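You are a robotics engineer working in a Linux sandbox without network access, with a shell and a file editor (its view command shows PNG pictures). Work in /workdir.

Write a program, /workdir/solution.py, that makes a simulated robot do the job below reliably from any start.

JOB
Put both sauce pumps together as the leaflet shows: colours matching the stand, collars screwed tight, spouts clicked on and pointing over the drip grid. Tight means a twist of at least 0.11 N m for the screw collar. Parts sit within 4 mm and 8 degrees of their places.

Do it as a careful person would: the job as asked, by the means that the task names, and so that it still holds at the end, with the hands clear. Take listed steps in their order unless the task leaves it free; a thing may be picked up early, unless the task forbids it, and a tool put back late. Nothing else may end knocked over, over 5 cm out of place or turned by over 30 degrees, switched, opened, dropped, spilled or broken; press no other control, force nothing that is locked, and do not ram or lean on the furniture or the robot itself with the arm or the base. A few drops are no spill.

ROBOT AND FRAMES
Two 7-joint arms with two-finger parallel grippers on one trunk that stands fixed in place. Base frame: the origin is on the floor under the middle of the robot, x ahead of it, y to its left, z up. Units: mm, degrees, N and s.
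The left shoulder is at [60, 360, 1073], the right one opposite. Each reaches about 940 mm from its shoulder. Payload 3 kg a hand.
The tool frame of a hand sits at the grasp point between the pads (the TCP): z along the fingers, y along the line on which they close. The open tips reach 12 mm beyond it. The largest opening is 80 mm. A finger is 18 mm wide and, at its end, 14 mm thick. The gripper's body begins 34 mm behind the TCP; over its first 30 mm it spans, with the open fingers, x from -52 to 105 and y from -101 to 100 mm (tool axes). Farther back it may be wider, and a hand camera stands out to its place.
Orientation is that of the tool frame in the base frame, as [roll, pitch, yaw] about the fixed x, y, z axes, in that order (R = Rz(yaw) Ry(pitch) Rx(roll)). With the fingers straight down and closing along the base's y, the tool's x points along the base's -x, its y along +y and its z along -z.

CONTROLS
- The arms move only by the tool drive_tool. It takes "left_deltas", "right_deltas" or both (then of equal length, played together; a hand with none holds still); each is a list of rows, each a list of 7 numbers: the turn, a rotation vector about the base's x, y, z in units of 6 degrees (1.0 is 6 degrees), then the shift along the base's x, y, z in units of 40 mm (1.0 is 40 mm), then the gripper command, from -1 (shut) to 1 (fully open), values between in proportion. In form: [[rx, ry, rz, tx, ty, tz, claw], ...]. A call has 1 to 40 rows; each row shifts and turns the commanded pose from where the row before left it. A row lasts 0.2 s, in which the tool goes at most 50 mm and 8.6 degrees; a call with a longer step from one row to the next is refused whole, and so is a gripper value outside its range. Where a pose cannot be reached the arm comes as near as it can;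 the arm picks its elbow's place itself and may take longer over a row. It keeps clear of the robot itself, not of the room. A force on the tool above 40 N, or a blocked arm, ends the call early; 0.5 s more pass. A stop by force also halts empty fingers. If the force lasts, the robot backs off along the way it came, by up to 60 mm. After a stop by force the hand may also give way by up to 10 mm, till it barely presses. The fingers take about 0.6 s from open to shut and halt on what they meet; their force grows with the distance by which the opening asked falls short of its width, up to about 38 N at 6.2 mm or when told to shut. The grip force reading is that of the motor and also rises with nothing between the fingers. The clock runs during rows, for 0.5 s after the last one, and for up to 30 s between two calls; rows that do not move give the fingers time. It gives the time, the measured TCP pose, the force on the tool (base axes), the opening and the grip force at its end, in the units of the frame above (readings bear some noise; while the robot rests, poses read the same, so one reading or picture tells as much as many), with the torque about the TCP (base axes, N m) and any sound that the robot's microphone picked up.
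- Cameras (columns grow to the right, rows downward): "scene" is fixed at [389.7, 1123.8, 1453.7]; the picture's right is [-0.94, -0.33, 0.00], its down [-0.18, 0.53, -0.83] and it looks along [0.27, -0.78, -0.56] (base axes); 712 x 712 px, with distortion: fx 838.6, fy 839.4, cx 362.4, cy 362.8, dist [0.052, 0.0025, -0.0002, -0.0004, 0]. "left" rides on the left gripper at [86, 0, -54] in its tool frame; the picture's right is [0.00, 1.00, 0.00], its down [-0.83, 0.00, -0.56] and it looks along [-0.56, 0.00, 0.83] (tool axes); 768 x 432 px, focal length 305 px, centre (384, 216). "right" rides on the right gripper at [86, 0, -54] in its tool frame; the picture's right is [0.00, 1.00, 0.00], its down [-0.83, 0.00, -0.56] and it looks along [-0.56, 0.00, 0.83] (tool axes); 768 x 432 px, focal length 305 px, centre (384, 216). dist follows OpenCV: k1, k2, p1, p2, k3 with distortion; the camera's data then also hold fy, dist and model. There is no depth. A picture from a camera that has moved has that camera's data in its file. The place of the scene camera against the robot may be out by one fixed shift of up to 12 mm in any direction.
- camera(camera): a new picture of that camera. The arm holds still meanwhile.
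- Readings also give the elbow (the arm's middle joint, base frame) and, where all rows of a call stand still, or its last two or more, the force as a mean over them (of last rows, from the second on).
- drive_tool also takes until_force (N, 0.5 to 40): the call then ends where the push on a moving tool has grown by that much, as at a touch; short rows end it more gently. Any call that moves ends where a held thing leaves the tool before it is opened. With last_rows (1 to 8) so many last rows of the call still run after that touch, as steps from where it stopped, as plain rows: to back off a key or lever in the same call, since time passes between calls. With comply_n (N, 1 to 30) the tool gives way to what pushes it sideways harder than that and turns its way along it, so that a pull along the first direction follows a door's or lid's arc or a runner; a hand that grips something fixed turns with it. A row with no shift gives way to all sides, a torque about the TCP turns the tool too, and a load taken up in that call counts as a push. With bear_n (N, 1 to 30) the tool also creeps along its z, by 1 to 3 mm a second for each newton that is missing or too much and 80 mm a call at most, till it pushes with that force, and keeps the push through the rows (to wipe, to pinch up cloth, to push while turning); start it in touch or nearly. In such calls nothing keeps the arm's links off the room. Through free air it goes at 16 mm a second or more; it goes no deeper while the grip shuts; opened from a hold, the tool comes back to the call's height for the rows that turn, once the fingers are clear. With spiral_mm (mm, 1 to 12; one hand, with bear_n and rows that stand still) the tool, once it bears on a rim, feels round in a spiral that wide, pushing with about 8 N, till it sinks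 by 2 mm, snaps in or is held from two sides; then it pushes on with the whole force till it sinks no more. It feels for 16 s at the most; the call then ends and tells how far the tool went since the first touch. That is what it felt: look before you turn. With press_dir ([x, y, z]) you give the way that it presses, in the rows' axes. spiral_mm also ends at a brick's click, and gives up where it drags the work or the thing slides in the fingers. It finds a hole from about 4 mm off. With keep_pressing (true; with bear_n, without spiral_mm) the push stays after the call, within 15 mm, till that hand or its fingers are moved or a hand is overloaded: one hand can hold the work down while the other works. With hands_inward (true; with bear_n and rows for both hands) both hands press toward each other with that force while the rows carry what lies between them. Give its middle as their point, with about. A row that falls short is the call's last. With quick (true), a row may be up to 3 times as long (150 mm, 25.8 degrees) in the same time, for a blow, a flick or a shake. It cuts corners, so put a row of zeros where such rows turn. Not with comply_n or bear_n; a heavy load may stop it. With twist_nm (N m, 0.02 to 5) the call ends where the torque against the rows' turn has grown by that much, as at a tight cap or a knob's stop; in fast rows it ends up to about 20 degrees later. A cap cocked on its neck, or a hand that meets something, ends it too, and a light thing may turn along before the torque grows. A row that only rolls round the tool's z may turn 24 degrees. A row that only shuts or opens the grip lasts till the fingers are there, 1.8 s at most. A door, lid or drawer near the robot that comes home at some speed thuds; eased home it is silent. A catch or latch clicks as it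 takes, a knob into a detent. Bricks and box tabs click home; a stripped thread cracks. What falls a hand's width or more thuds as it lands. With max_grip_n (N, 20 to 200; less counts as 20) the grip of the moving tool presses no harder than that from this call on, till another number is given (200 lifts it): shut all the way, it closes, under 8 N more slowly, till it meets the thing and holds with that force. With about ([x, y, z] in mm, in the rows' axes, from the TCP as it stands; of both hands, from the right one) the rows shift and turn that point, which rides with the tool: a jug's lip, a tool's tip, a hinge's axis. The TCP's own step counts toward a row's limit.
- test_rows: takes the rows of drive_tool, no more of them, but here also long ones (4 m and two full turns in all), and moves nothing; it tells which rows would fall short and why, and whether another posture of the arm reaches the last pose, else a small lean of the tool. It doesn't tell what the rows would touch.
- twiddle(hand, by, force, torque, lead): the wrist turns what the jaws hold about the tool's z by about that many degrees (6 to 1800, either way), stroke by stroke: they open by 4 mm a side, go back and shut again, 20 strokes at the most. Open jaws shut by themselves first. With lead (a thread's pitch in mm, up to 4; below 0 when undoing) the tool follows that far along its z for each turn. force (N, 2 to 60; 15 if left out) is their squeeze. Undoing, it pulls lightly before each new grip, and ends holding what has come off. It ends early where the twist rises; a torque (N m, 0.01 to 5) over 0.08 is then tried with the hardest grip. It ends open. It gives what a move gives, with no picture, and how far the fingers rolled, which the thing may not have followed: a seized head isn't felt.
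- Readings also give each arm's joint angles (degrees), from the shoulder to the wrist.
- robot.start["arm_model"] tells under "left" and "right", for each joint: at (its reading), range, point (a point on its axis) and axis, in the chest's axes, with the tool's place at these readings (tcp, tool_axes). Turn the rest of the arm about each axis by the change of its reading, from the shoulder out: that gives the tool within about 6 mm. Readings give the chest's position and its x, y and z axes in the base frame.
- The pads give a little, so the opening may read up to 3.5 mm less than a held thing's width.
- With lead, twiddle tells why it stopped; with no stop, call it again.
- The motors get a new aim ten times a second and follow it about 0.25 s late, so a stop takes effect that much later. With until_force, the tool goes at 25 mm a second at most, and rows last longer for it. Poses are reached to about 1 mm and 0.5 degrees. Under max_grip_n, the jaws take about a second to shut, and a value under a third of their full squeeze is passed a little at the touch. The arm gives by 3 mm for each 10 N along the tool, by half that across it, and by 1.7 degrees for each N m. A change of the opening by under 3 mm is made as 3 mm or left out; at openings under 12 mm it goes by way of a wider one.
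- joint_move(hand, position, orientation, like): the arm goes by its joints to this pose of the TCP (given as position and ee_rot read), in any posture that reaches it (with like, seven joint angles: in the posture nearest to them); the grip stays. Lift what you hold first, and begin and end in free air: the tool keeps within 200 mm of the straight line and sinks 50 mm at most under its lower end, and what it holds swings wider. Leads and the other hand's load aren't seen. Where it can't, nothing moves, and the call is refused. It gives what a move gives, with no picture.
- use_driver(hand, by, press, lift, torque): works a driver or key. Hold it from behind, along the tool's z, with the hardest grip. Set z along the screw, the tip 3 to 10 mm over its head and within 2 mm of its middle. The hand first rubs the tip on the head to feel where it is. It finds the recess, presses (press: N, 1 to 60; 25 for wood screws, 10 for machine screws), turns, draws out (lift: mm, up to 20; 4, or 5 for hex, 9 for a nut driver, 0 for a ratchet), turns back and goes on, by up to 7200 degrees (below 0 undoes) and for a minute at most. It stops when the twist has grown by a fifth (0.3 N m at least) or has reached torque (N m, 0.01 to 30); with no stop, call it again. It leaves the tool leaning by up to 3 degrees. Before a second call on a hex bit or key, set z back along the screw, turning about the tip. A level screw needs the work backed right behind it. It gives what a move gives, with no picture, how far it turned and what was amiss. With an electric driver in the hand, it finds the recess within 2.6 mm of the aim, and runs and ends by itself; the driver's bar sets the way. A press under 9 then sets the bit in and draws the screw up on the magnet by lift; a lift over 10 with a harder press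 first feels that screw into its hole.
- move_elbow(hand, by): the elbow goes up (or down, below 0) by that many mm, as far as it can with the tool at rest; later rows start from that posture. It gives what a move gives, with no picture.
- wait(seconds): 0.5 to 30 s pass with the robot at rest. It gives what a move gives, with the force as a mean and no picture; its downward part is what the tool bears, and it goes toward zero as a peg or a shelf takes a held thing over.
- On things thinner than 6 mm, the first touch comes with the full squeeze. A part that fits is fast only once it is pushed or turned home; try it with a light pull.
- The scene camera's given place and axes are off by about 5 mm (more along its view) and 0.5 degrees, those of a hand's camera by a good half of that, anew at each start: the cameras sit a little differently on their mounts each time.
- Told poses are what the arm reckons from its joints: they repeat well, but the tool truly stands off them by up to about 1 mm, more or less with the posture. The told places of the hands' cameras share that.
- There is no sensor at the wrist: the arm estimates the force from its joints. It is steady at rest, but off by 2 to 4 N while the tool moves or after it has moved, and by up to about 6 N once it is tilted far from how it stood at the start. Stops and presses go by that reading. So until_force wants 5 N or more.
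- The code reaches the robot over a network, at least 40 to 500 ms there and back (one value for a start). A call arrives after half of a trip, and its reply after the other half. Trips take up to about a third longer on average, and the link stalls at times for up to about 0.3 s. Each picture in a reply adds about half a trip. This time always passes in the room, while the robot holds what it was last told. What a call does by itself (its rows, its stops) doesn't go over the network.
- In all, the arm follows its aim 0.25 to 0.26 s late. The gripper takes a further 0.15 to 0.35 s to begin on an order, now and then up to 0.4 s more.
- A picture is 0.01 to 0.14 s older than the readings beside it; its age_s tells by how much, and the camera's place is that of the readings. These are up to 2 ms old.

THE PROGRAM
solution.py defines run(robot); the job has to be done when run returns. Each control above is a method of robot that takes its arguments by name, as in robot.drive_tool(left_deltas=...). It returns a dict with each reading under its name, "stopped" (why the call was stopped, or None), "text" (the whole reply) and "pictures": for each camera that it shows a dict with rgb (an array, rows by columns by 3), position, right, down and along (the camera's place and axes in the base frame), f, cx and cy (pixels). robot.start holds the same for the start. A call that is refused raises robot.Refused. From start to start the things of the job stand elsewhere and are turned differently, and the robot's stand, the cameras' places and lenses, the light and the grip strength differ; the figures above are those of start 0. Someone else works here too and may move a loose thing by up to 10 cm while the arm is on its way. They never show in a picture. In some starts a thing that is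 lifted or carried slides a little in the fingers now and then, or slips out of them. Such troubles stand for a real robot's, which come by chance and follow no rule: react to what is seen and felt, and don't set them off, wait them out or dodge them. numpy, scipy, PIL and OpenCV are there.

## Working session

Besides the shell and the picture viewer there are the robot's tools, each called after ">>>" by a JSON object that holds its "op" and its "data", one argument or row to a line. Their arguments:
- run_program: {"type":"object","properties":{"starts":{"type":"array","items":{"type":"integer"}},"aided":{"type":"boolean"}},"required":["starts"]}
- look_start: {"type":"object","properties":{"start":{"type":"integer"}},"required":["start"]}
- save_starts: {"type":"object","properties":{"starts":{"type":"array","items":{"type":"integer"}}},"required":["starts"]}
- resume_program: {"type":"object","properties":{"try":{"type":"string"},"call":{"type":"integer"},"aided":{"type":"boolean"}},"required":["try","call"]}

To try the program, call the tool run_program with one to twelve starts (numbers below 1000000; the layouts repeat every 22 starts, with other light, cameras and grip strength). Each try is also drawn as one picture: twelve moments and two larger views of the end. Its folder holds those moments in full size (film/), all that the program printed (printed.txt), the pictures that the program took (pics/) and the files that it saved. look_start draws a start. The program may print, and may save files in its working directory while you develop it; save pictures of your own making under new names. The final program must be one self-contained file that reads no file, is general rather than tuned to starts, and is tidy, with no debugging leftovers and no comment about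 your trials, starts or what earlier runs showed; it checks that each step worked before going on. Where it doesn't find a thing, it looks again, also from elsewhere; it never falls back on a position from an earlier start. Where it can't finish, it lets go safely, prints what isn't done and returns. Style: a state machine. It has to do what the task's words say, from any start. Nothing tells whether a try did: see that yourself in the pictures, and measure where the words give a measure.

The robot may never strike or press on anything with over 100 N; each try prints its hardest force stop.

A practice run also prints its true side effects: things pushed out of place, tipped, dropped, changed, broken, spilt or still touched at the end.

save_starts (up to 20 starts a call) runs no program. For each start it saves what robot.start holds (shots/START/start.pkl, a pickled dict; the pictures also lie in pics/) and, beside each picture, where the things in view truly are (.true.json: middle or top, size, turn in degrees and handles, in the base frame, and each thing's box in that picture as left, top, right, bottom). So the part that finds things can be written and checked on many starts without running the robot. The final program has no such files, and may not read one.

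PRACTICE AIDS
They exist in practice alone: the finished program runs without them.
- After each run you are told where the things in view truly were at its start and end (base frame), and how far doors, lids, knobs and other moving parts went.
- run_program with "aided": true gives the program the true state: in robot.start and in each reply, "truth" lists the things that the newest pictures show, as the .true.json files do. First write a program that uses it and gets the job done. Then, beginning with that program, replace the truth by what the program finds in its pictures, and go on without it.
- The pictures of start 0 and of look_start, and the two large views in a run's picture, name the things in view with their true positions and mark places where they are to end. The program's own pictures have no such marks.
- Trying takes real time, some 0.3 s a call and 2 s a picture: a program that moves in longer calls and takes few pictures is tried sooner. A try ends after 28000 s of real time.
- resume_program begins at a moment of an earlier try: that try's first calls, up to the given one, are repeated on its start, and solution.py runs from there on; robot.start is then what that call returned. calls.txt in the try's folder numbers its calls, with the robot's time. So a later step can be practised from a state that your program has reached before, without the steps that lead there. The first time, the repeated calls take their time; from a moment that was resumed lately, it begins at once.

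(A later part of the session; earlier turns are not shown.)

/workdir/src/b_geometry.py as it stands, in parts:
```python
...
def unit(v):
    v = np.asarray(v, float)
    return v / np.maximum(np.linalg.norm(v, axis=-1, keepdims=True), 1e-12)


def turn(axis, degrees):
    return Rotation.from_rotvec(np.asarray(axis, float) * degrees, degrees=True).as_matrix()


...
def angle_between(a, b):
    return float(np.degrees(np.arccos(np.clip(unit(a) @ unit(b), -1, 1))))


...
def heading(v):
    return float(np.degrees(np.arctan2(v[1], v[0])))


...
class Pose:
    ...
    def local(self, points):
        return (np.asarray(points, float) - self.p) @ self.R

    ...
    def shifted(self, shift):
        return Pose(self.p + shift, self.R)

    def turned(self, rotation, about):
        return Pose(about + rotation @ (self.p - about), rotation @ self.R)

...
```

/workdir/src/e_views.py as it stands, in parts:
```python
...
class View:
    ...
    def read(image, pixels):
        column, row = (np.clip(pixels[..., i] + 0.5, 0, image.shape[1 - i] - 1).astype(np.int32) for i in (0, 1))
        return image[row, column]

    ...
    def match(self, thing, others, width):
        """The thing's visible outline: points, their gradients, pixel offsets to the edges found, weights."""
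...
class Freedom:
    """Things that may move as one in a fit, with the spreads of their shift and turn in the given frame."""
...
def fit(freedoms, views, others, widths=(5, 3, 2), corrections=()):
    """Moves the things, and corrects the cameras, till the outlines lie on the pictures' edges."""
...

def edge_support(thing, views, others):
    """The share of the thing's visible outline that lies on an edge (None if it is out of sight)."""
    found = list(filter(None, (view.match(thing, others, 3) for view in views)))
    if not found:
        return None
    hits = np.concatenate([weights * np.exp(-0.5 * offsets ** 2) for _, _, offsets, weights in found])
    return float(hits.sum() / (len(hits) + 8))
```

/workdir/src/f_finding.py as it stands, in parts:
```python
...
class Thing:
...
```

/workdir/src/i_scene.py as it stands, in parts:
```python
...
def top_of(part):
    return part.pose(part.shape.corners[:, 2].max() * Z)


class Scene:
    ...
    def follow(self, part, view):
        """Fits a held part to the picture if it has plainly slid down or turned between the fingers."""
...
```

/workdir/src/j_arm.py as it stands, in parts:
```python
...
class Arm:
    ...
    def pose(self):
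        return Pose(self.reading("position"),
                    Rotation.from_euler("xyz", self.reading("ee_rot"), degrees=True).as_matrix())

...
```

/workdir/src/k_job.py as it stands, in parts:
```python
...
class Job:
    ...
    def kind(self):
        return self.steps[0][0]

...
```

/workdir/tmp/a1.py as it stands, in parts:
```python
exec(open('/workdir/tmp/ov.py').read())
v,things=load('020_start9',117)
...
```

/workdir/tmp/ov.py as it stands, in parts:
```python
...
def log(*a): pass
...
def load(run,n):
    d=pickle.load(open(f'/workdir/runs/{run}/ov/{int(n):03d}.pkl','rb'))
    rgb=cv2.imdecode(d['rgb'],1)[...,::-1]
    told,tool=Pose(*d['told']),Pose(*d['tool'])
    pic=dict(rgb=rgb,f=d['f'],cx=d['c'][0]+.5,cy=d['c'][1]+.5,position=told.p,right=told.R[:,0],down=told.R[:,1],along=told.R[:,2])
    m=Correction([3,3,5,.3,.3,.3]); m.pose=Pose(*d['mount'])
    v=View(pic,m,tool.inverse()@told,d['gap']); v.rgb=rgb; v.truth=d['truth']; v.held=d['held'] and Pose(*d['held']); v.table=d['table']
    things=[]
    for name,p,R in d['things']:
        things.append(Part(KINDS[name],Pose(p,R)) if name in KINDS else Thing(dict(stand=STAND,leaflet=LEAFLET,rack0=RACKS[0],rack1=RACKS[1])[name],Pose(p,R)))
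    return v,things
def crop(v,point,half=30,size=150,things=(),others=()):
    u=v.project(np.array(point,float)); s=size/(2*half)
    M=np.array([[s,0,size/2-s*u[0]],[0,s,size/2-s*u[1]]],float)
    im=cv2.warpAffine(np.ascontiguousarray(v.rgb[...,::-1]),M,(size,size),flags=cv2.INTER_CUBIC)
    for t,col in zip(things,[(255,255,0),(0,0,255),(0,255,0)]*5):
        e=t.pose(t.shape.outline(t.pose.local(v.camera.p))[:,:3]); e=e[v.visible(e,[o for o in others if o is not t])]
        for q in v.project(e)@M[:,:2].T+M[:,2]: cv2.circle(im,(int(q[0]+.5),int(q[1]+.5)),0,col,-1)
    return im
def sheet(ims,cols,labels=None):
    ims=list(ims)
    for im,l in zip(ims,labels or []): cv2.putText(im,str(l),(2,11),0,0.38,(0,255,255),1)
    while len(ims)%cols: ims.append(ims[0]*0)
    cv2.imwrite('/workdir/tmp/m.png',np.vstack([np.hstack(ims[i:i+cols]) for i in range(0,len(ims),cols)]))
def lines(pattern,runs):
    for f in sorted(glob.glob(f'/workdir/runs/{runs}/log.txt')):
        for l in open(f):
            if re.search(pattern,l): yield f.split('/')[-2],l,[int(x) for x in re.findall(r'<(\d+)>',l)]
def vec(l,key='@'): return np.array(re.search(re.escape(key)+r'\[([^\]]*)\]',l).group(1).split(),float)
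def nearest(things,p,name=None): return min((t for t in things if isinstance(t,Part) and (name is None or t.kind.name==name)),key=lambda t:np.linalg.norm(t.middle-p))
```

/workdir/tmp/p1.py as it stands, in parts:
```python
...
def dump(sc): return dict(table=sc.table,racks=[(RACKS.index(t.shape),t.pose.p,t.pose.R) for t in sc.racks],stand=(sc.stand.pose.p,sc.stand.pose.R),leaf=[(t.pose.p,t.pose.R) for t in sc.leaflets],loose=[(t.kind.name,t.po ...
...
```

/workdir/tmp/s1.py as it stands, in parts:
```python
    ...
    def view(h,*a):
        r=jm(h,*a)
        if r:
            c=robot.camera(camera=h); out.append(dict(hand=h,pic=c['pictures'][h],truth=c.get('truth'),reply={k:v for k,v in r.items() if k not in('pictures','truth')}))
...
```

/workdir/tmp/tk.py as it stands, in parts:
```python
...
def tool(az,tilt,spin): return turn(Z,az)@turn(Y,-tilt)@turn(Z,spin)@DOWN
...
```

View /workdir/tmp/m1.png

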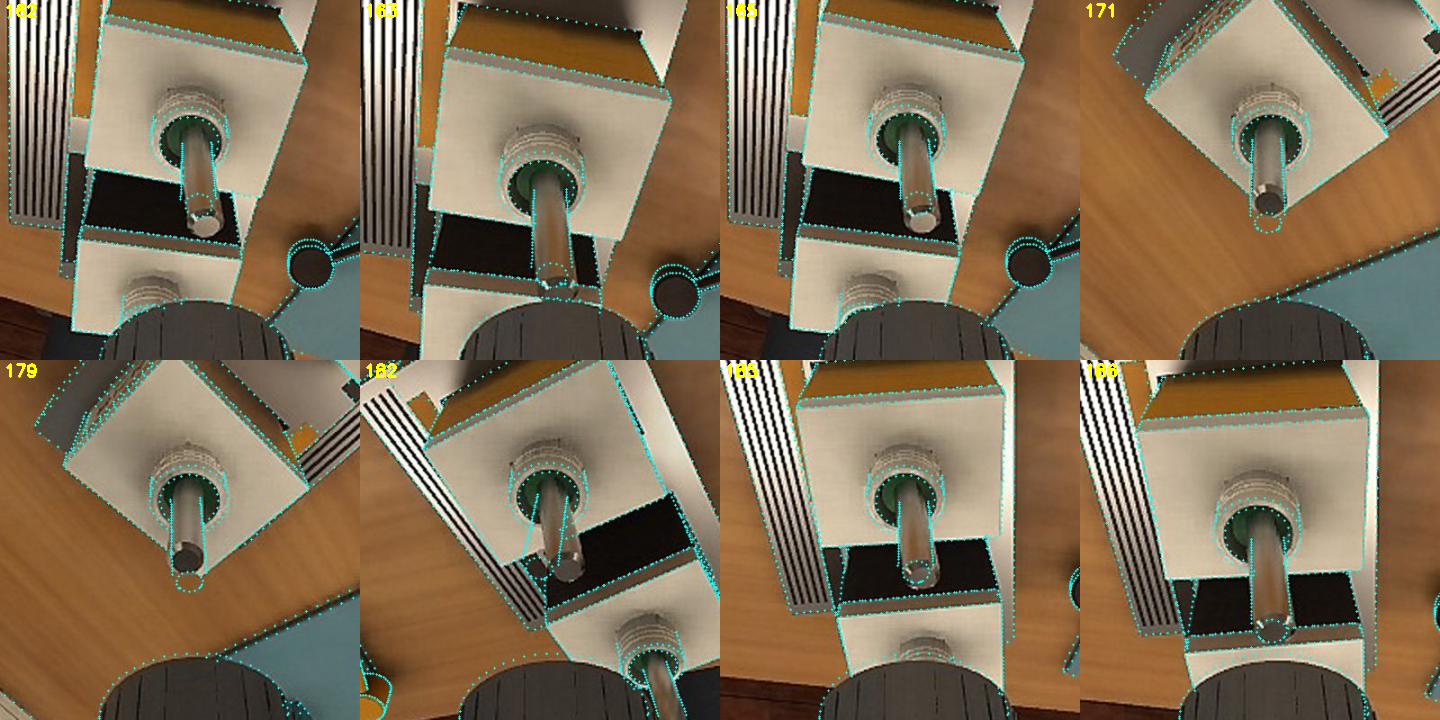

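View /workdir/tmp/m.png

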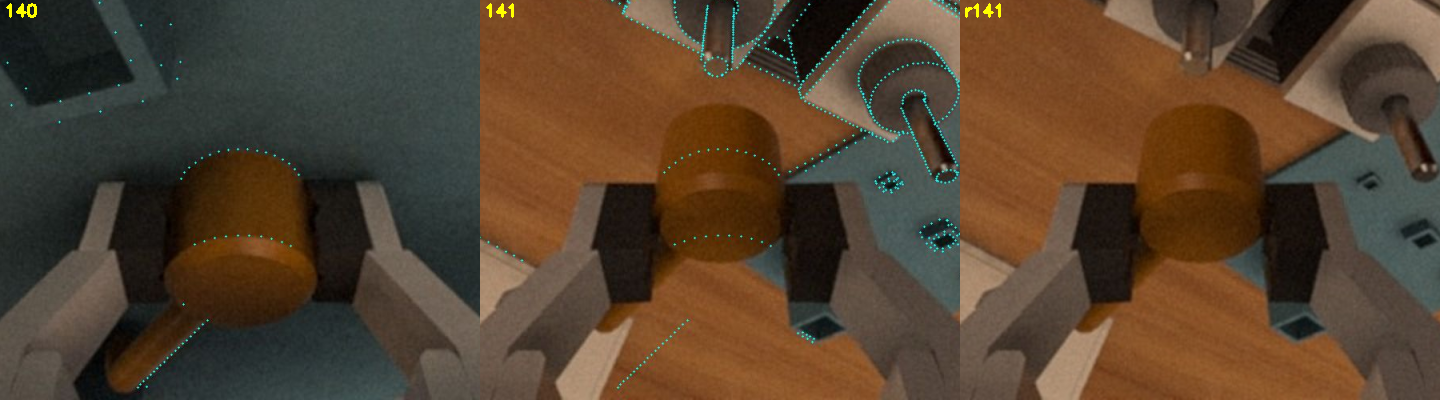

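```bash
cd /workdir && python - <<'E'
import re
p='src/e_views.py'; s=open(p).read()
old=s[s.index("def edge_support("):]
new='''def edge_support(thing, views, others, blur=1):
    """The share of the thing's visible outline that lies on an edge (None if it is out of sight)."""
    found = list(filter(None, (view.match(thing, others, 1 + 2 * blur) for view in views)))
    if not found:
        return None
    hits = np.concatenate([weights * np.exp(-0.5 * (offsets / blur) ** 2) for _, _, offsets, weights in found])
    return float(hits.sum() / (len(hits) + 8))
'''
s=s.replace(old,new); open(p,'w').write(s)
E
cat > tmp/a2.py <<'E'
exec(open('/workdir/tmp/ov.py').read())
import time
def best_fit(shape, poses, spread, frame, views, others, count=4, blur=2):
    trials=[Thing(shape,p) for p in poses]
    trials.sort(key=lambda t: edge_support(t,views,others,blur) or 0)
    for t in trials[-count:]:
        fit([Freedom([t],spread,frame)],views,others,(4,3,2,2)); t.support=edge_support(t,views,others) or 0
    return sorted(trials[-count:],key=Thing.merit)[::-1]
LEANS=[(a,b) for a in np.arange(-6,6.1,1.5) for b in np.arange(-6,6.1,1.5) if np.hypot(a,b)<6.4]
ims=[];labels=[]
for run in sorted(glob.glob('/workdir/runs/0[12][90]_start*')):
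    run=run.split('/')[-1]
    if not os.path.exists(f'/workdir/runs/{run}/ov') or not glob.glob(f'/workdir/runs/{run}/ov/*.pkl'): continue
    L=open(f'/workdir/runs/{run}/log.txt').read().split('\n')
    fresh=False
    for l in L:
        if 'STATE fit_part collar' in l: fresh=True
        if ' inspect plunger@' in l or (' aim collar' in l and fresh):
            fresh=False
            ids=[int(x) for x in re.findall(r'<(\d+)>',l)]
            vs=[load(run,i) for i in ids]; things=vs[0][1]; views=[v for v,_ in vs]
            pl=nearest(things,vec(l),'plunger'); bar=nearest(things,pl.middle,'barrel'); others=[t for t in things if t is not pl]
            seat=Pose((*top_of(bar)[:2],pl.pose.p[2])); piv=seat(8*Z)
            t0=time.time()
            r=best_fit(PLUNGER,[seat.turned(turn((a,b,0),1),piv) for a,b in LEANS],(0.5,0.5,0.3,2,2,0.01),Pose(piv),views,others)
            tr=min([t for t in views[-1].truth if 'plunger' in t['name']],key=lambda t:np.linalg.norm(t['centre']-pl.middle))
            print(run[4:],l.split()[2][:4],ids,'old',(top_of(pl)-seat.p)[:2],'new',top_of(r[0])-seat(63.5*Z),[round(t.support,2) for t in r],'err',r[0].middle-tr['centre'],'T',round(angle_between(r[0].pose.axis,Z),1),tr['tilt'],round(time.time()-t0,1))
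            if 'aim' in l: ims.append(crop(views[0],top_of(r[0]),22,130,[r[0]],others)); labels.append(run[9:]+':'+str(ids[0]))
sheet(ims,10,labels)
E
python tmp/a2.py 2>&1 | sed 's/  */ /g'
```

```text
start0 insp [164, 165] old [ 4.2 -1.2] new [ 4.4 -1.1 -0.2] [0.79, 0.79, 0.79, 0.79] err [-0. 0.6 -0.1] T 4.2 4 0.4
start0 insp [171, 172] old [ 1.9 -3.6] new [ 2.4 -3.9 -0. ] [0.68, 0.67, 0.67, 0.67] err [-0.1 1.1 -0.7] T 4.1 3 0.4
start0 aim [176] old [ 4.2 -1.2] new [ 4.4 -1. -0.1] [0.66, 0.66, 0.66, 0.63] err [0.4 1.1 0.7] T 4.3 4 0.2
start0 aim [186] old [ 1.9 -3.6] new [ 3.8 -1.7 -0.1] [0.73, 0.73, 0.72, 0.67] err [-0.4 1.1 -0.3] T 4.0 4 0.2
start14 insp [102, 103] old [-1.4 2.8] new [-1.3 3. -0.1] [0.82, 0.82, 0.82, 0.81] err [0.5 0.4 0.3] T 3.4 4 0.4
start14 insp [109, 110] old [-0.7 3.4] new [-0.6 3.6 -0.1] [0.81, 0.81, 0.81, 0.81] err [ 0.4 0.6 -0. ] T 3.4 4 0.4
start14 aim [114] old [-1.4 2.8] new [-1.2 3.3 -0.1] [0.79, 0.78, 0.71, 0.67] err [-0.1 0.1 0.5] T 3.8 4 0.2
start14 aim [124] old [-0.7 3.4] new [-1.3 5.3 -0.3] [0.8, 0.8, 0.79, 0.61] err [ 0.7 0.8 -0.6] T 5.5 4 0.2
start1 insp [90, 91] old [ 2.9 -3.7] new [ 3. -3.6 -0.1] [0.77, 0.76, 0.76, 0.76] err [ 0.5 -0.5 -0.3] T 4.4 4 0.4
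start1 insp [98, 99] old [-1.4 1. ] new [-1.6 -5.8 -0. ] [0.81, 0.81, 0.81, 0.81] err [ 0.6 0.2 -1. ] T 6.1 5 0.4
start1 insp [100, 101, 102] old [-1.4 0.7] new [-1.8 -5.1 0. ] [0.82, 0.82, 0.82, 0.81] err [ 0.9 0.5 -1. ] T 5.7 5 0.6
start1 insp [103, 104, 105, 106] old [-1.4 0.1] new [-2. -5. 0.1] [0.81, 0.81, 0.81, 0.8] err [ 0.7 0.3 -1.3] T 5.7 5 0.7
start1 aim [110] old [ 3.5 -2.5] new [ 3.6 -2.7 -0.2] [0.73, 0.73, 0.73, 0.67] err [ 0.4 -0.1 -0.7] T 4.3 4 0.2
start1 aim [121] old [-2.2 -4.5] new [-2.3 -4.6 -0.3] [0.82, 0.82, 0.77, 0.74] err [ 0.7 0.2 -0. ] T 5.5 5 0.2
start18 insp [102, 103] old [1.2 3. ] new [-3.7 4.2 -0.2] [0.73, 0.73, 0.73, 0.68] err [-1.5 1. -1.7] T 5.8 4 0.4
start18 insp [115, 116] old [-1.3 -0.5] new [-1.3 -0.4 -0. ] [0.83, 0.83, 0.83, 0.82] err [0.3 0.3 0.4] T 1.6 1 0.4
start18 aim [120] old [-0.2 4.1] new [-1. 4.1 -0.2] [0.77, 0.77, 0.76, 0.74] err [-0.1 0.5 1.3] T 4.3 4 0.2
start18 aim [131] old [-1.3 0.4] new [-1.4 0.6 -0. ] [0.79, 0.79, 0.76, 0.76] err [ 0.1 -0. -0.6] T 1.5 2 0.2
start2 insp [106, 107] old [ 1.6 -4. ] new [ 1.6 -4. -0.1] [0.77, 0.76, 0.76, 0.76] err [ 0.2 0.5 -0.1] T 4.2 4 0.4
start2 insp [114, 115] old [ 1.9 -3.2] new [ 1.8 -3.2 -0. ] [0.81, 0.8, 0.8, 0.8] err [-0.5 0.9 -0.4] T 3.7 3 0.4
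start2 aim [119] old [ 0.9 -4.2] new [ 1. -4.3 -0.1] [0.81, 0.81, 0.81, 0.63] err [0.7 0.9 0.5] T 4.3 4 0.2
start2 aim [130] old [ 1.2 -4. ] new [ 1.3 -4. -0.1] [0.78, 0.78, 0.78, 0.62] err [0.4 1.9 0.7] T 4.2 4 0.2
start3 insp [100, 101] old [-4.3 -0.8] new [-4.7 -2.2 -0.3] [0.67, 0.67, 0.66, 0.66] err [-1.7 -0.3 -0.6] T 4.7 3 0.4
start3 insp [108, 109] old [2.7 1.6] new [ 3.1 1.6 -0.2] [0.79, 0.78, 0.78, 0.77] err [-2.2 1.8 -0.6] T 3.6 5 0.4
start3 aim [113] old [-4.2 -0.6] new [-4.2 -0.8 -0.2] [0.85, 0.85, 0.85, 0.85] err [-0.7 2. -1.7] T 4.4 3 0.2
start3 aim [124] old [3.8 1.9] new [ 3.8 1.9 -0.2] [0.8, 0.8, 0.8, 0.8] err [ 0.9 -1.9 2. ] T 4.4 5 0.2
start4 insp [90, 91] old [ 2.9 -4.1] new [ 3. -4.1 -0. ] [0.79, 0.79, 0.78, 0.78] err [ 0.8 -0. -0.4] T 4.9 4 0.4
start4 insp [98, 99] old [0.9 3.7] new [ 1. 3.6 -0.1] [0.79, 0.79, 0.79, 0.79] err [ 0.1 0.1 -0.7] T 3.6 3 0.4
start4 aim [103] old [ 3. -3.] new [ 3.1 -3.2 -0.1] [0.74, 0.73, 0.73, 0.65] err [-0.1 -0.1 1. ] T 4.1 4 0.2
start4 aim [114] old [0.4 3.2] new [-0.5 2.7 -0.1] [0.77, 0.77, 0.77, 0.76] err [-0.5 0.2 0.2] T 3.0 3 0.2
start6 insp [105, 106] old [0.9 3.3] new [1.6 3.3 0. ] [0.77, 0.75, 0.74, 0.74] err [-0.3 0.4 -0.9] T 3.8 4 0.3
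start6 insp [113, 114] old [-1.2 -3.4] new [-1.1 -3.4 0. ] [0.81, 0.81, 0.81, 0.81] err [-0. 0.3 -1. ] T 3.5 4 0.3
start6 aim [118] old [-0. 3.5] new [-0.1 3.5 -0.1] [0.78, 0.78, 0.78, 0.77] err [-0. 0.8 0.9] T 3.5 4 0.2
start6 aim [129] old [-1.7 -3.8] new [-1.8 -3.8 -0.2] [0.82, 0.82, 0.73, 0.7] err [0.8 0.6 0.4] T 4.4 4 0.2
start7 insp [103, 104] old [-3.3 2.2] new [-3.2 2.3 -0. ] [0.79, 0.79, 0.79, 0.78] err [-1.1 1.2 -1.4] T 3.8 4 0.3
start7 insp [111, 112] old [3.6 1.2] new [ 4. 1. -0.] [0.76, 0.76, 0.75, 0.72] err [-0. 0.6 -1.5] T 4.0 3 0.4
start7 aim [116] old [-2.8 1.8] new [-2.8 2. -0.1] [0.73, 0.73, 0.73, 0.71] err [-1.4 0.8 0.1] T 3.5 4 0.2
start7 aim [127] old [3.4 0.1] new [ 3.4 0.3 -0.1] [0.79, 0.79, 0.79, 0.78] err [-1.2 -0.1 1.2] T 3.4 3 0.2
start8 insp [149, 150] old [0.8 0.5] new [-0.5 -5.1 -0.1] [0.85, 0.85, 0.84, 0.84] err [ 0.5 -0.7 -0.3] T 5.3 4 0.3
start8 insp [157, 158] old [ 2.4 -2.1] new [ 2.7 -2.3 -0. ] [0.81, 0.81, 0.8, 0.8] err [-0.1 0.4 -0.4] T 3.8 4 0.4
start8 aim [162] old [ 3.8 -0.4] new [-1.8 -5.5 -0.3] [0.81, 0.81, 0.73, 0.7] err [-0.2 -1.7 -0.9] T 5.8 4 0.2
start8 aim [165] old [ 3.7 -1.4] new [-1.5 -5.6 -0.3] [0.77, 0.73, 0.7, 0.68] err [ 0. -1.4 -0.6] T 5.7 4 0.2
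start8 aim [168] old [ 4.3 -1.5] new [-2.1 -5.1 -0.2] [0.77, 0.77, 0.76, 0.73] err [ 0.4 -1.8 -0.4] T 5.5 5 0.2
start8 aim [171] old [2.8 1.8] new [-0.5 -3.9 -0.1] [0.77, 0.77, 0.77, 0.74] err [-0.6 -0.4 -0.6] T 3.9 5 0.2
start8 aim [179] old [2. 2.4] new [-0.7 -4.2 -0.2] [0.81, 0.8, 0.8, 0.77] err [ 0.2 -0.5 -0.2] T 4.3 5 0.2
start8 aim [182] old [1.1 2.8] new [-1.6 -4.5 -0.2] [0.79, 0.79, 0.78, 0.69] err [-0.4 -1.6 -0.3] T 4.9 5 0.2
start8 aim [185] old [ 0.8 -2.4] new [-1.4 -4.7 -0.2] [0.76, 0.76, 0.75, 0.74] err [-0.2 -1.6 -0.5] T 4.9 4 0.2
start8 aim [196] old [ 2.9 -3. ] new [ 3. -2.9 -0.1] [0.8, 0.8, 0.79, 0.79] err [ 0.7 -1.9 0.6] T 4.0 4 0.2
start9 insp [102, 103] old [-0.3 1.7] new [-0.5 -5.2 -0.1] [0.82, 0.82, 0.82, 0.81] err [-0.4 -0.6 -0.8] T 5.3 5 0.4
start9 insp [110, 111] old [ 4.2 -4.1] new [ 4.4 -4.1 -0.4] [0.83, 0.82, 0.82, 0.82] err [-0.4 0.9 0.9] T 5.6 5 0.4
start9 aim [115] old [0.5 4.1] new [-0.4 -4.9 -0.2] [0.83, 0.82, 0.82, 0.71] err [-0.2 -0.5 0.4] T 5.0 5 0.2
start9 aim [118] old [3.7 3.7] new [-0.6 -4.6 -0.1] [0.78, 0.77, 0.77, 0.72] err [-0.6 -0.7 0.3] T 4.6 5 0.2
start9 aim [121] old [1.4 3.9] new [-1.3 -4.6 -0.2] [0.81, 0.8, 0.79, 0.74] err [0.4 0.2 0.5] T 5.0 5 0.2
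start9 aim [124] old [1.3 3.4] new [-1.1 -5.2 -0.3] [0.82, 0.82, 0.81, 0.81] err [-0.8 0.1 0.4] T 5.5 5 0.2
start9 aim [132] old [1.6 3.7] new [-2. -4.6 -0.2] [0.78, 0.76, 0.76, 0.73] err [-1.2 -0.7 -0.4] T 5.1 5 0.2
start9 aim [135] old [1.3 4.7] new [-1.5 -4.5 -0.2] [0.83, 0.83, 0.83, 0.74] err [ 0.5 -0.5 -0.2] T 4.8 5 0.2
start9 aim [138] old [3.9 3.1] new [-1.9 -4. -0.2] [0.81, 0.81, 0.81, 0.81] err [-0.6 -0.3 0.9] T 4.5 5 0.2
start9 aim [141] old [ 1.5 -3.6] new [-2.4 -3.6 -0.2] [0.74, 0.74, 0.74, 0.73] err [-0.9 -0.1 -0.2] T 4.5 5 0.2
start9 aim [152] old [ 4.1 -4.4] new [ 4.1 -4.4 -0.3] [0.74, 0.74, 0.73, 0.65] err [-0.1 0.7 1.3] T 5.6 5 0.2
```

View /workdir/tmp/m.png

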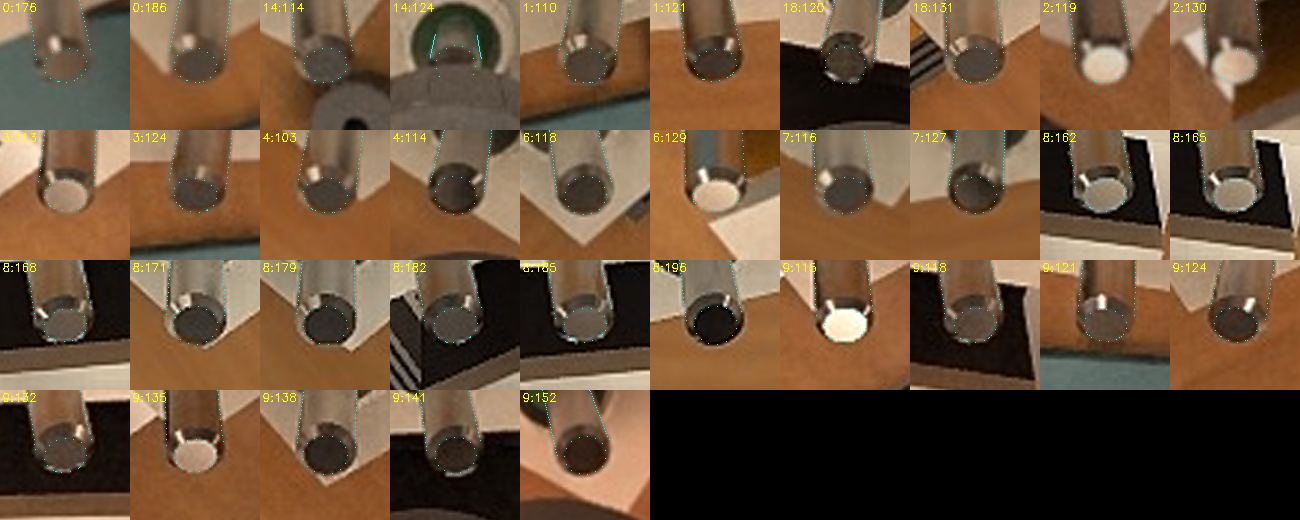

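```bash
cd /workdir && python - <<'E'
p='src/e_views.py'; s=open(p).read()
s+='''

def best_fit(shape, poses, spread, pivot, views, others):
    """The best supported thing after fitting the likeliest of many poses; pivot lies in the shape's frame."""
    trials = sorted((Thing(shape, pose) for pose in poses), key=lambda each: edge_support(each, views, others, 2) or 0)
    for trial in trials[-4:]:
        fit([Freedom([trial], spread, trial.pose @ pivot)], views, others, (5, 4, 3, 2, 2))
        trial.support = edge_support(trial, views, others) or 0
    return max(trials[-4:], key=Thing.merit)
'''
open(p,'w').write(s)
E
cat > tmp/a3.py <<'E'
exec(open('/workdir/tmp/ov.py').read())
import time,sys
from multiprocessing import Pool
def one(a):
    run,l,ids=a
    v,things=load(run,ids[0]); part=things[-1]; others=things[:-1]
    if part.kind is BALLS or not v.truth: return None
    part.pose=v.tool@v.held
    name=part.kind.name
    c=[t for t in v.truth if name in t['name']]
    if not c: return None
    tr=min(c,key=lambda t:np.linalg.norm(t['centre']-part.middle))
    t0=time.time()
    closing=v.tool.R[:,1]
    spot=part.pose.local(v.tool.p)
    pivot=Pose(spot*Z,turn(Z,heading(closing@part.pose.R)-90))
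    down=-unit(Z-closing[2]*closing); centre=part.pose(pivot.p)
    stay=best_fit(part.shape,[part.pose],(0.3,0.2,0.3,0.2,0.4,0.4),pivot,[v],others)
    poses=[part.pose.turned(turn(closing,a),centre).shifted(s*down) for s in range(0,17,2) for a in (0,3,-3,7,-7,12,-12,18,-18,25,-25,32,-32,40,-40)]
    best=best_fit(part.shape,poses,(1,0.3,2,0.3,3,2),pivot,[v],others)
    dist=np.linalg.norm(best.pose(part.shape.corners)-part.pose(part.shape.corners),axis=1).mean()
    te=part.middle-tr['centre']; ne=best.middle-tr['centre']
    return dict(run=run,id=ids[0],name=name,stay=stay.support,best=best.support,dist=dist,te=te,ne=ne,T0=angle_between(part.pose.axis,Z),T1=angle_between(best.pose.axis,Z),T=tr['tilt'],t=time.time()-t0,rise=(best.pose(pivot.p)-centre)[2])
if __name__=='__main__':
    jobs=[j for j in lines(r' load ','0[12][90]_start*') if os.path.exists(f'/workdir/runs/{j[0]}/ov/{j[2][0]:03d}.pkl')]
    print(len(jobs))
    with Pool(2) as p: R=[r for r in p.map(one,jobs,8) if r]
    pickle.dump(R,open('/workdir/tmp/follow.pkl','wb'))
E
time python tmp/a3.py
cat > tmp/a4.py <<'E'
import pickle,numpy as np
np.set_printoptions(precision=1,suppress=True,linewidth=200)
R=pickle.load(open('/workdir/tmp/follow.pkl','rb'))
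print(len(R),np.mean([r['t'] for r in R]))
for r in R:
    slid=np.linalg.norm(r['te'])>3.3 or abs(r['T0']-r['T'])>3.5
    acc=r['dist']>2.5 and r['best']>r['stay']+0.1
    if slid or acc: print(r['run'][4:],r['id'],r['name'][-8:],'S' if slid else '-','A' if acc else '-',f"{r['stay']:.2f} {r['best']:.2f} d{r['dist']:.1f} r{r['rise']:.1f}",r['te'],r['ne'],f"T{r['T0']:.0f} {r['T1']:.0f} {r['T']}")
E
python tmp/a4.py | sed 's/  */ /g'
```

```text
838
750 0.3712049395243327
start0 156 spring - A 0.56 0.69 d18.8 r-15.5 [0.2 1.3 0.5] [ -0.2 -6.6 -12.2] T0 39 0
start0 212 il spout - A 0.53 0.64 d6.8 r1.1 [-0.2 0.1 -0.8] [0.1 0.7 5.7] T0 12 0
start14 73 spring - A 0.45 0.75 d19.0 r-14.3 [0.1 0.4 0.1] [ 3.3 -8.3 -10.7] T0 44 0
start14 93 spring - A 0.59 0.78 d13.2 r-2.1 [ 0.2 -0. 0.4] [-8.9 0.7 1.5] T0 41 1
start1 72 spring - A 0.55 0.68 d19.1 r-15.9 [-0.3 -0.1 0. ] [ 4.3 5.9 -13.3] T0 39 0
start1 79 spring - A 0.54 0.84 d10.4 r0.1 [ 0.2 -0.1 0.2] [-7.8 -1.6 2.6] T0 32 0
start1 80 spring - A 0.52 0.86 d10.4 r-0.7 [ 0.1 -0.5 0.3] [-6.5 -5.7 1.9] T0 31 0
start1 81 spring - A 0.61 0.83 d10.4 r-0.8 [ 0.1 -0.5 0.2] [-6.5 -5.7 1.7] T0 32 0
start1 82 spring - A 0.56 0.83 d10.4 r-0.7 [ 0.6 -0.5 0.7] [-5.9 -5.6 2.3] T0 32 0
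start1 131 il spout S A 0.39 0.50 d2.9 r-0.1 [1.1 3.5 0. ] [0.1 2.8 2.3] T23 27 23
start1 132 il spout S A 0.34 0.57 d3.3 r0.5 [-0.4 3. -1.5] [-1.6 3.6 1.4] T0 6 5
start1 133 il spout S A 0.38 0.55 d2.9 r-0.0 [-0.2 3.2 -1.8] [-1.1 3.2 0.6] T0 6 5
start1 134 il spout S A 0.36 0.53 d2.8 r-0.1 [-0.5 2.7 -1.7] [-1. 2.3 0.5] T0 6 5
start10 59 oil jar S A 0.60 0.72 d2.6 r-2.5 [0.2 0.6 4.6] [0.1 0.7 2.1] T2 3 2
start10 60 oil jar S A 0.52 0.68 d2.6 r-2.5 [0.2 0.6 4.9] [0.3 0.6 2.4] T0 1 0
start10 61 oil jar S A 0.56 0.72 d2.6 r-2.5 [0.2 0.9 4.8] [0.4 0.9 2.2] T0 0 1
start10 62 oil jar S A 0.50 0.67 d6.2 r-6.1 [0.1 0.7 4.2] [-0.3 1.6 -2. ] T0 0 1
start10 63 oil jar S A 0.49 0.71 d5.5 r-5.4 [0.4 1.3 4.3] [ 0.4 2.3 -1.1] T0 0 1
start10 102 auce jar - A 0.43 0.66 d40.7 r-9.7 [ 0.2 0.4 -0.3] [14.5 8.5 -4.8] T0 35 1
start10 105 auce jar - A 0.48 0.65 d40.4 r-8.9 [-0.1 1.3 -0. ] [ -1.9 -14.4 -3.7] T0 34 1
start18 33 auce jar - A 0.64 0.77 d2.8 r-2.7 [-0.8 -0.2 0.1] [-1.2 -0.2 -2.7] T0 0 0
start18 35 auce jar - A 0.62 0.77 d3.1 r-3.1 [-0.7 0.2 -0.4] [-1. 0.2 -3.5] T0 0 0
start18 77 spring - A 0.63 0.74 d16.2 r-10.3 [0.3 0.5 0.1] [-7.7 5.3 -6.7] T0 41 1
start18 78 spring - A 0.68 0.83 d16.8 r-12.8 [0.1 0.2 0.8] [-7.1 2.6 -8.7] T0 40 0
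start18 79 spring - A 0.62 0.82 d17.1 r-13.1 [-0.9 1. 0. ] [-8.4 3.4 -9.8] T0 40 0
start18 84 spring - A 0.63 0.74 d19.7 r-16.5 [ 0.3 -0. 0.4] [ 5.4 -6.8 -13.1] T0 39 0
start18 107 plunger - A 0.53 0.72 d8.5 r-2.3 [-0.5 -0.1 2. ] [-1.9 0.2 -5.2] T94 106 93
start2 46 barrel - A 0.28 0.41 d5.8 r-3.6 [0.5 1.2 0.4] [ 4.1 2.4 -2.9] T0 6 0
start2 48 barrel - A 0.26 0.42 d6.4 r-6.4 [-0. 1.8 0.2] [ 0.2 1.9 -6.2] T0 1 1
start2 95 spring - A 0.57 0.82 d10.1 r-1.5 [-0.3 -0.7 0. ] [-8.6 -2.9 0.5] T0 30 0
start2 96 spring - A 0.60 0.82 d10.2 r-1.4 [-0.5 -0.9 0.5] [-7.2 -6.6 1.1] T0 30 1
start2 97 spring - A 0.58 0.80 d10.2 r-1.4 [ 0. -0.1 0.5] [-6.5 -5.7 1.2] T0 30 1
start2 98 spring - A 0.48 0.81 d10.2 r-1.4 [-0.3 -1.1 -0.2] [-6.9 -6.7 0.5] T0 30 1
start2 141 il spout S A 0.19 0.73 d14.5 r-14.1 [ 1.3 3.4 12.4] [ 1.2 2.2 -2.1] T0 1 0
start2 142 il spout S A 0.22 0.69 d14.0 r-13.7 [ 1.2 3. 12.1] [ 1. 1.4 -1.8] T0 0 0
start2 143 il spout S A 0.19 0.68 d16.4 r-13.2 [ 1.2 3.8 12.2] [ 0.6 3.8 -4.5] T0 9 0
start2 144 il spout S A 0.17 0.69 d14.5 r-14.1 [ 1.1 3.5 12.3] [ 1. 2.4 -2.1] T0 1 0
start2 145 il spout S A 0.18 0.66 d14.2 r-13.9 [ 0.9 3.7 12.3] [ 0.7 2.6 -1.8] T0 1 0
start2 146 il spout S A 0.23 0.68 d16.3 r-13.1 [ 1.2 2.9 12.2] [ 0.5 2.7 -4.4] T0 9 0
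start2 147 il spout S A 0.19 0.69 d15.0 r-14.6 [ 0.7 3.2 12.7] [ 0.9 2.4 -2.3] T0 1 0
start2 148 il spout S A 0.14 0.70 d14.3 r-14.0 [ 1. 3.7 12.1] [ 0.9 2.5 -2.2] T0 1 0
start2 149 il spout S A 0.23 0.69 d13.9 r-13.7 [ 0.8 3.4 12.7] [ 0.6 2.1 -1.1] T0 0 0
start2 150 il spout S A 0.14 0.73 d15.2 r-14.6 [ 1.1 2.9 12.5] [ 1.2 2.3 -2.7] T0 1 0
start2 151 il spout S A 0.19 0.66 d16.3 r-13.1 [ 0.8 3.9 12.2] [ 0.1 3.7 -4.3] T0 9 0
start2 152 il spout S A 0.21 0.67 d16.4 r-13.2 [ 0.6 3.9 12. ] [ 0.1 3.8 -4.7] T0 9 0
start2 153 il spout S A 0.16 0.77 d13.0 r-13.5 [ 2.8 1.6 12. ] [ 2.3 0.8 -0.9] T0 2 0
start2 154 il spout S A 0.15 0.72 d16.3 r-15.4 [ 3.3 1.6 11.7] [ 3.4 1.4 -4.6] T0 2 0
start3 27 oil jar - A 0.60 0.72 d3.2 r-3.0 [-1.6 0.3 -0.9] [-2.4 0.9 -4. ] T0 0 1
start3 32 auce jar - A 0.47 0.59 d11.0 r-10.1 [-0. -0. -0.5] [ 0.5 1.9 -10.8] T10 8 10
start3 37 auce jar - A 0.49 0.65 d39.8 r-8.8 [-0.7 1.1 -0.9] [ -8.6 -12.4 -4.7] T0 34 1
start3 38 auce jar - A 0.49 0.70 d39.8 r-8.5 [ 0. -0.2 0.1] [ 2.9 15.1 -3.3] T0 34 1
start3 39 auce jar - A 0.46 0.69 d40.5 r-10.5 [ 0.3 -0. -0.5] [ 2.8 16.8 -5.9] T0 34 1
start3 40 auce jar - A 0.43 0.66 d40.1 r-9.4 [ 0.5 -0.5 0.3] [ 2.7 15.6 -4.1] T0 34 1
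start3 52 barrel - A 0.45 0.64 d3.1 r-0.2 [-1.6 -0.2 0.2] [ 0.6 -2. 0.1] T0 3 1
start3 53 barrel - A 0.45 0.59 d3.1 r-0.2 [-1.5 0.3 0.7] [ 0.8 -1.4 0.6] T0 3 1
start3 62 barrel - A 0.50 0.61 d22.7 r-17.6 [-1.6 0.9 0.5] [ 11. -5.8 -15. ] T0 16 1
start3 82 spring - A 0.42 0.63 d18.9 r-15.6 [-0.9 1. 0.1] [ 6.6 3.5 -12.8] T0 39 1
start3 83 spring - A 0.37 0.61 d18.7 r-14.5 [-0.2 -0.4 -0.2] [ 2.9 7.6 -11.6] T0 42 0
start3 84 spring - A 0.40 0.65 d18.6 r-14.4 [-0.7 0.1 -0.3] [ 2.3 8. -11.7] T0 42 0
start3 85 spring - A 0.41 0.65 d19.2 r-14.9 [-0.5 -0.2 -0.2] [ 2.6 8.2 -12.1] T0 42 0
start3 89 spring - A 0.34 0.52 d17.7 r-13.6 [-1.3 0.3 0.1] [ 5.2 -4.5 -10.8] T0 39 0
start3 90 spring S A 0.29 0.57 d17.0 r-12.7 [ 0.2 1.4 12.3] [-1.5 -6. 2.4] T0 40 1
start3 91 spring S A 0.31 0.56 d17.0 r-12.7 [-0. 1. 12.6] [-1.9 -6.3 2.7] T0 40 1
start3 92 spring S A 0.41 0.56 d16.9 r-12.1 [ 0.2 1.1 11.9] [-1.7 -6.9 2.7] T0 40 1
start3 97 plunger - A 0.28 0.46 d17.7 r-12.9 [0.1 1.2 0.3] [ -0.1 -8.1 -10.5] T0 26 0
start3 98 plunger - A 0.24 0.49 d18.6 r-14.0 [-0. 1.4 0.1] [ -0.6 -8. -11.6] T0 27 0
start3 99 plunger - A 0.29 0.46 d9.1 r-3.7 [ 0.4 0.9 -0.6] [ 0.3 7.3 -3.4] T0 17 1
start3 104 plunger - A 0.26 0.39 d15.2 r-15.1 [-2. 0.5 -0.1] [ -2.8 -0.5 -15.1] T0 4 1
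start3 105 plunger - A 0.28 0.52 d18.8 r-14.4 [0.4 0.7 0.8] [ -0.5 -8.1 -11.4] T0 27 0
start3 106 plunger - A 0.28 0.45 d19.6 r-16.1 [-0.1 1.2 1. ] [ 0.2 9.6 -13.2] T0 25 0
start3 107 plunger - A 0.26 0.52 d11.2 r-2.9 [0.2 1.3 1.2] [ 0.4 9.2 -0.1] T0 24 0
start3 113 collar - A 0.30 0.44 d10.8 r-7.3 [ 1.3 0.8 -0.4] [-3.4 -3.2 -6.5] T0 31 0
start3 114 collar - A 0.28 0.44 d8.2 r-4.0 [ 1.4 1. -0.3] [-2.3 -2.1 -3.4] T0 26 1
start3 115 collar - A 0.32 0.46 d10.7 r-7.1 [ 0.8 0.7 -0.4] [-3.7 -3.1 -6.4] T0 31 0
start3 124 collar - A 0.31 0.41 d10.9 r-7.4 [-0.5 -0.7 -0.4] [ 0.5 5.6 -6.5] T0 31 3
start3 125 collar - A 0.28 0.43 d12.1 r-7.5 [-0.3 -0.8 0.4] [ 0.3 3.2 -5. ] T0 41 3
start3 147 ce spout - A 0.33 0.46 d3.9 r-0.4 [ 0.7 -0.1 -0. ] [ 0.8 -0.8 -3.5] T0 8 0
start3 148 ce spout - A 0.40 0.57 d8.8 r-11.2 [ 0.7 -0.4 0.6] [ 0.2 0.2 -3.2] T0 18 0
start4 32 auce jar - A 0.45 0.70 d9.7 r-5.2 [-0.5 -1.1 0.6] [ 1.7 1.9 -4.3] T10 13 11
start4 33 auce jar - A 0.58 0.71 d10.0 r-5.3 [ 0.2 -0.9 0.8] [-0. 3.3 -4.2] T0 7 1
start4 34 auce jar - A 0.53 0.69 d9.9 r-5.3 [ 0.6 -0.8 1. ] [ 0.4 3.2 -4. ] T0 7 1
start4 35 auce jar - A 0.54 0.71 d10.1 r-5.2 [ 1.1 -0.8 0.2] [ 0.9 3.6 -4.7] T0 7 0
start4 72 spring - A 0.44 0.68 d19.7 r-16.2 [ 0.2 0.8 -0. ] [ 2.4 -6.9 -13.1] T0 42 0
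start4 73 spring - A 0.55 0.71 d18.6 r-16.3 [0.9 0.9 0.1] [ -1.2 -5.3 -14.3] T0 33 0
start4 74 spring - A 0.54 0.67 d19.4 r-16.1 [ 0.2 -0.2 -0.7] [ -2.1 -7.6 -13.8] T0 42 1
start4 82 spring S - 0.59 0.61 d3.7 r0.6 [ 0.4 0.6 -3.3] [ 0.1 3.5 -2.5] T0 11 1
start4 127 il spout S A 0.46 0.69 d2.5 r-0.9 [3.1 0.4 1.2] [ 1.2 -0.4 0.9] T0 2 2
start4 132 ce spout - A 0.19 0.65 d2.9 r1.3 [ 0.2 0.7 -1.8] [-0.6 -0.6 0.9] T0 3 3
start6 39 auce jar - A 0.60 0.72 d37.4 r-10.0 [-0.3 0.3 -0.3] [-15.2 1. -5.9] T0 32 0
start6 40 auce jar - A 0.58 0.68 d37.3 r-9.8 [-0.4 -0. 0.1] [-15.1 0.7 -5.3] T0 32 0
start6 89 spring - A 0.58 0.72 d18.8 r-15.5 [-0. 0.3 -0. ] [ -3.3 -6.3 -12.6] T0 40 0
start6 96 spring - A 0.58 0.76 d3.2 r-2.4 [-0.1 -0.3 0.1] [ 0.6 0.6 -2.3] T0 6 1
start7 85 spring - A 0.38 0.65 d18.3 r-15.2 [-1.1 0.6 -0.6] [ 3.9 -4.3 -13.1] T0 38 0
start7 86 spring - A 0.50 0.73 d19.9 r-16.8 [-0.9 -0.4 -0.5] [ 2.1 6.8 -14.1] T0 42 1
start7 87 spring - A 0.45 0.68 d16.8 r-11.9 [-0.2 -0.7 -0.8] [ 3.7 6.6 -9.7] T0 41 1
start7 88 spring - A 0.53 0.71 d11.2 r-9.3 [-0.7 -0.1 -0.9] [ 1.3 3.6 -9.5] T0 20 1
start7 92 spring - A 0.57 0.68 d10.2 r-8.1 [-0.2 -0.3 -0.9] [ 1. -4.9 -8.2] T0 19 0
start7 93 spring - A 0.52 0.88 d10.1 r0.1 [-0.5 0.2 -0.5] [-7.1 -5.1 1.7] T0 30 0
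start7 94 spring - A 0.60 0.76 d6.3 r-0.1 [-0.4 0.1 -1.3] [-4.5 -3.5 -0.6] T0 19 0
start7 95 spring - A 0.59 0.73 d6.3 r0.3 [-0.4 0. -0.6] [-4.3 -3.4 0.5] T0 19 0
start8 44 barrel S A 0.26 0.62 d11.5 r-11.2 [ 0.4 -1. 13. ] [-1.5 -1.6 1.8] T0 3 0
start8 45 barrel S A 0.36 0.61 d8.2 r-7.4 [ 0.9 -0.9 12.3] [ 4. -0.2 5. ] T0 3 0
start8 46 barrel S A 0.34 0.63 d9.4 r-8.9 [ 0.2 -0.6 12.3] [ 2.8 -0.4 3.5] T1 4 1
start8 47 barrel S A 0.29 0.66 d11.9 r-11.8 [-1.8 -1.1 12.6] [-0.9 -1.6 0.8] T0 2 2
start8 48 barrel S A 0.33 0.60 d9.5 r-8.4 [-0.9 -0.6 13.1] [ 3.2 -0.3 4.9] T0 5 2
start8 49 barrel S A 0.33 0.61 d10.3 r-9.3 [-1.9 -1.2 12.4] [ 2.1 -1.2 3.4] T0 5 3
start8 50 barrel S A 0.29 0.66 d11.8 r-11.6 [-1.8 -1.1 12.7] [-0.5 -1.6 1. ] T0 2 3
start8 51 barrel S A 0.34 0.73 d9.1 r-8.4 [-1.5 -0.9 12.3] [ 1.3 -0.5 4. ] T0 4 3
start8 52 barrel S A 0.33 0.65 d9.6 r-8.2 [-1.9 -1.3 12.2] [ 2.4 -0.9 4.2] T0 6 4
start8 53 barrel S A 0.28 0.67 d11.7 r-11.4 [-2.8 -1. 11.8] [-0.9 -1.4 0.5] T0 3 4
start8 54 barrel S A 0.33 0.75 d9.3 r-8.4 [-2.8 -1.3 12.1] [ 0.6 -0.9 3.9] T0 5 4
start8 55 barrel S - 0.59 0.67 d2.0 r-1.4 [-0.7 -0.7 6.9] [ 0.3 -0.4 5.6] T1 3 3
start8 56 barrel S - 0.43 0.56 d2.4 r-2.0 [-5. 2.2 2.7] [-4.5 2.3 0.4] T73 73 71
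start8 57 barrel S - 0.48 0.64 d1.1 r0.8 [-5. 2.3 2.9] [-5.1 2.4 2.3] T73 72 71
start8 103 spring - A 0.43 0.63 d19.2 r-16.0 [ 0.7 -0.9 -0.6] [ 0.8 6.8 -13.9] T0 40 0
start8 104 spring - A 0.55 0.72 d16.4 r-13.8 [ 0.7 -0.4 0.1] [ -1.2 -6.2 -11.9] T0 32 0
start8 105 spring - A 0.59 0.71 d17.9 r-15.6 [ 0.2 -0.3 0. ] [ -1.9 -6.5 -13.6] T0 33 0
start8 106 spring - A 0.57 0.71 d19.3 r-16.0 [ 0.4 -0.7 -0.2] [ -1.9 -8.2 -13.5] T0 40 0
start8 110 spring - A 0.53 0.77 d13.2 r-4.1 [-0.3 -1.2 0.3] [-8.7 -3.3 -0.5] T0 40 1
start8 138 spring - A 0.55 0.72 d12.3 r-1.4 [-1.1 -1.2 -0.1] [-8.7 -2.7 1.6] T0 39 0
start8 140 spring - A 0.58 0.73 d17.6 r-14.5 [-0.4 -1. 0.2] [ -7.7 -4.9 -11.9] T0 35 0
start8 141 spring - A 0.51 0.76 d13.0 r-2.1 [-0.2 -0.8 -0.2] [-7.7 -5.3 1.1] T0 41 0
start8 182 collar S - 0.53 0.59 d1.0 r0.5 [-0.5 -1. -0.4] [-1.3 -0.9 0. ] T0 1 4
start8 183 collar S - 0.53 0.54 d0.7 r0.4 [-0. -0.7 -1. ] [-0.6 -0.6 -0.6] T0 1 5
start8 184 collar S - 0.51 0.59 d0.9 r0.5 [-0.2 -1. -0.2] [-0.8 -0.9 0.3] T0 1 5
start8 185 collar S - 0.52 0.61 d1.0 r0.4 [ 0.1 -1.2 -0. ] [-0.7 -1.4 0.4] T0 1 4
start8 186 collar S - 0.51 0.58 d1.0 r0.2 [ 0.2 -0.8 -0.5] [-0.7 -1. -0.3] T0 0 4
start8 187 collar S - 0.50 0.57 d0.9 r0.3 [ 0.4 -1.1 -0.1] [-0.4 -1.2 0.3] T0 1 4
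start8 218 ce spout - A 0.55 0.77 d2.9 r-0.9 [1.9 0.9 2.4] [0.4 0.1 0.3] T0 3 3
start8 219 ce spout S A 0.54 0.75 d2.9 r-1.0 [3. 0.1 2.9] [ 1.5 -0.7 0.7] T0 3 3
start8 220 ce spout S A 0.52 0.68 d2.5 r-1.4 [2.5 1. 2.6] [1.2 0.5 0.6] T0 2 3
start9 106 plunger - A 0.44 0.71 d14.1 r0.4 [-2.4 0.5 1.4] [-4.2 0.8 -7.1] T94 62 94
start9 107 plunger - A 0.56 0.79 d14.0 r-0.0 [-0.9 -1.7 0.1] [-0.9 6.5 2.5] T0 31 1
start9 108 plunger - A 0.56 0.79 d14.0 r0.0 [-0.8 -1.7 -0.7] [-0.8 6.5 1.8] T0 31 1
start9 109 plunger - A 0.55 0.79 d14.0 r-0.0 [-1.1 -1.5 0.1] [-1. 6.7 2.5] T0 31 1
start9 118 collar S A 0.24 0.73 d8.2 r1.6 [ 2. -0.1 -2.8] [-1.1 -0.4 -0.1] T0 28 32
start9 119 collar S A 0.21 0.75 d9.3 r1.3 [ 2. 0.3 -2.5] [-0.6 -0.1 0.2] T0 33 32
start9 120 collar S A 0.20 0.72 d9.2 r1.3 [ 2.3 0.7 -2.7] [-0.4 0.3 -0. ] T0 33 32
start9 121 collar S A 0.17 0.65 d9.3 r1.6 [-0.2 2.3 -2.6] [0.2 0.1 0.4] T0 33 32
start9 122 collar S A 0.13 0.65 d9.2 r1.7 [-0.5 2.7 -2.7] [-0.2 0.5 0.3] T0 33 32
start9 123 collar S A 0.15 0.65 d9.8 r1.4 [-0.7 2.2 -2.6] [-0.3 0.1 0.3] T0 35 32
start9 124 collar S - 0.60 0.73 d1.3 r0.8 [ 1.1 -0.6 -0.8] [ 0.5 -0. 0.1] T27 29 32
start9 125 collar S - 0.53 0.72 d2.0 r1.2 [ 0.8 -0.6 -1.5] [ 0. -0. -0.2] T7 13 12
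start9 126 collar S - 0.54 0.74 d2.0 r1.2 [ 1.2 -0.8 -0.9] [ 0.5 -0.2 0.4] T6 12 12
start9 127 collar S - 0.57 0.72 d1.1 r1.0 [-1.3 1. -0.4] [-1.2 0.8 0.5] T0 2 6
start9 128 collar S A 0.45 0.60 d7.0 r-4.5 [-1.5 1.5 -1.3] [-4.7 4. -5.3] T0 20 5
start9 138 collar S - 0.64 0.72 d1.9 r0.3 [ 0.4 0. -0.4] [ 0. -0.2 0.1] T13 20 18
start9 139 collar S - 0.56 0.78 d1.7 r0.8 [ 0.1 0.8 -0.2] [-0.2 0.6 0.6] T0 6 5
start9 140 collar S - 0.58 0.75 d1.7 r0.8 [-0.4 0.3 0.1] [-0.7 0.1 0.9] T0 6 5
start9 141 collar S - 0.59 0.71 d2.0 r0.9 [-1.1 0.1 -0.1] [-0.5 -0.1 0.8] T0 7 4
start9 142 collar S - 0.61 0.71 d1.9 r1.1 [-1. 0.2 -0.1] [-0.4 -0. 1. ] T0 6 4
start9 143 collar S - 0.62 0.71 d2.0 r0.9 [-0.9 -0.2 -0.4] [-0.4 -0.5 0.5] T0 7 5
real	2m29.703s
user	4m50.857s
sys	0m4.337s
```

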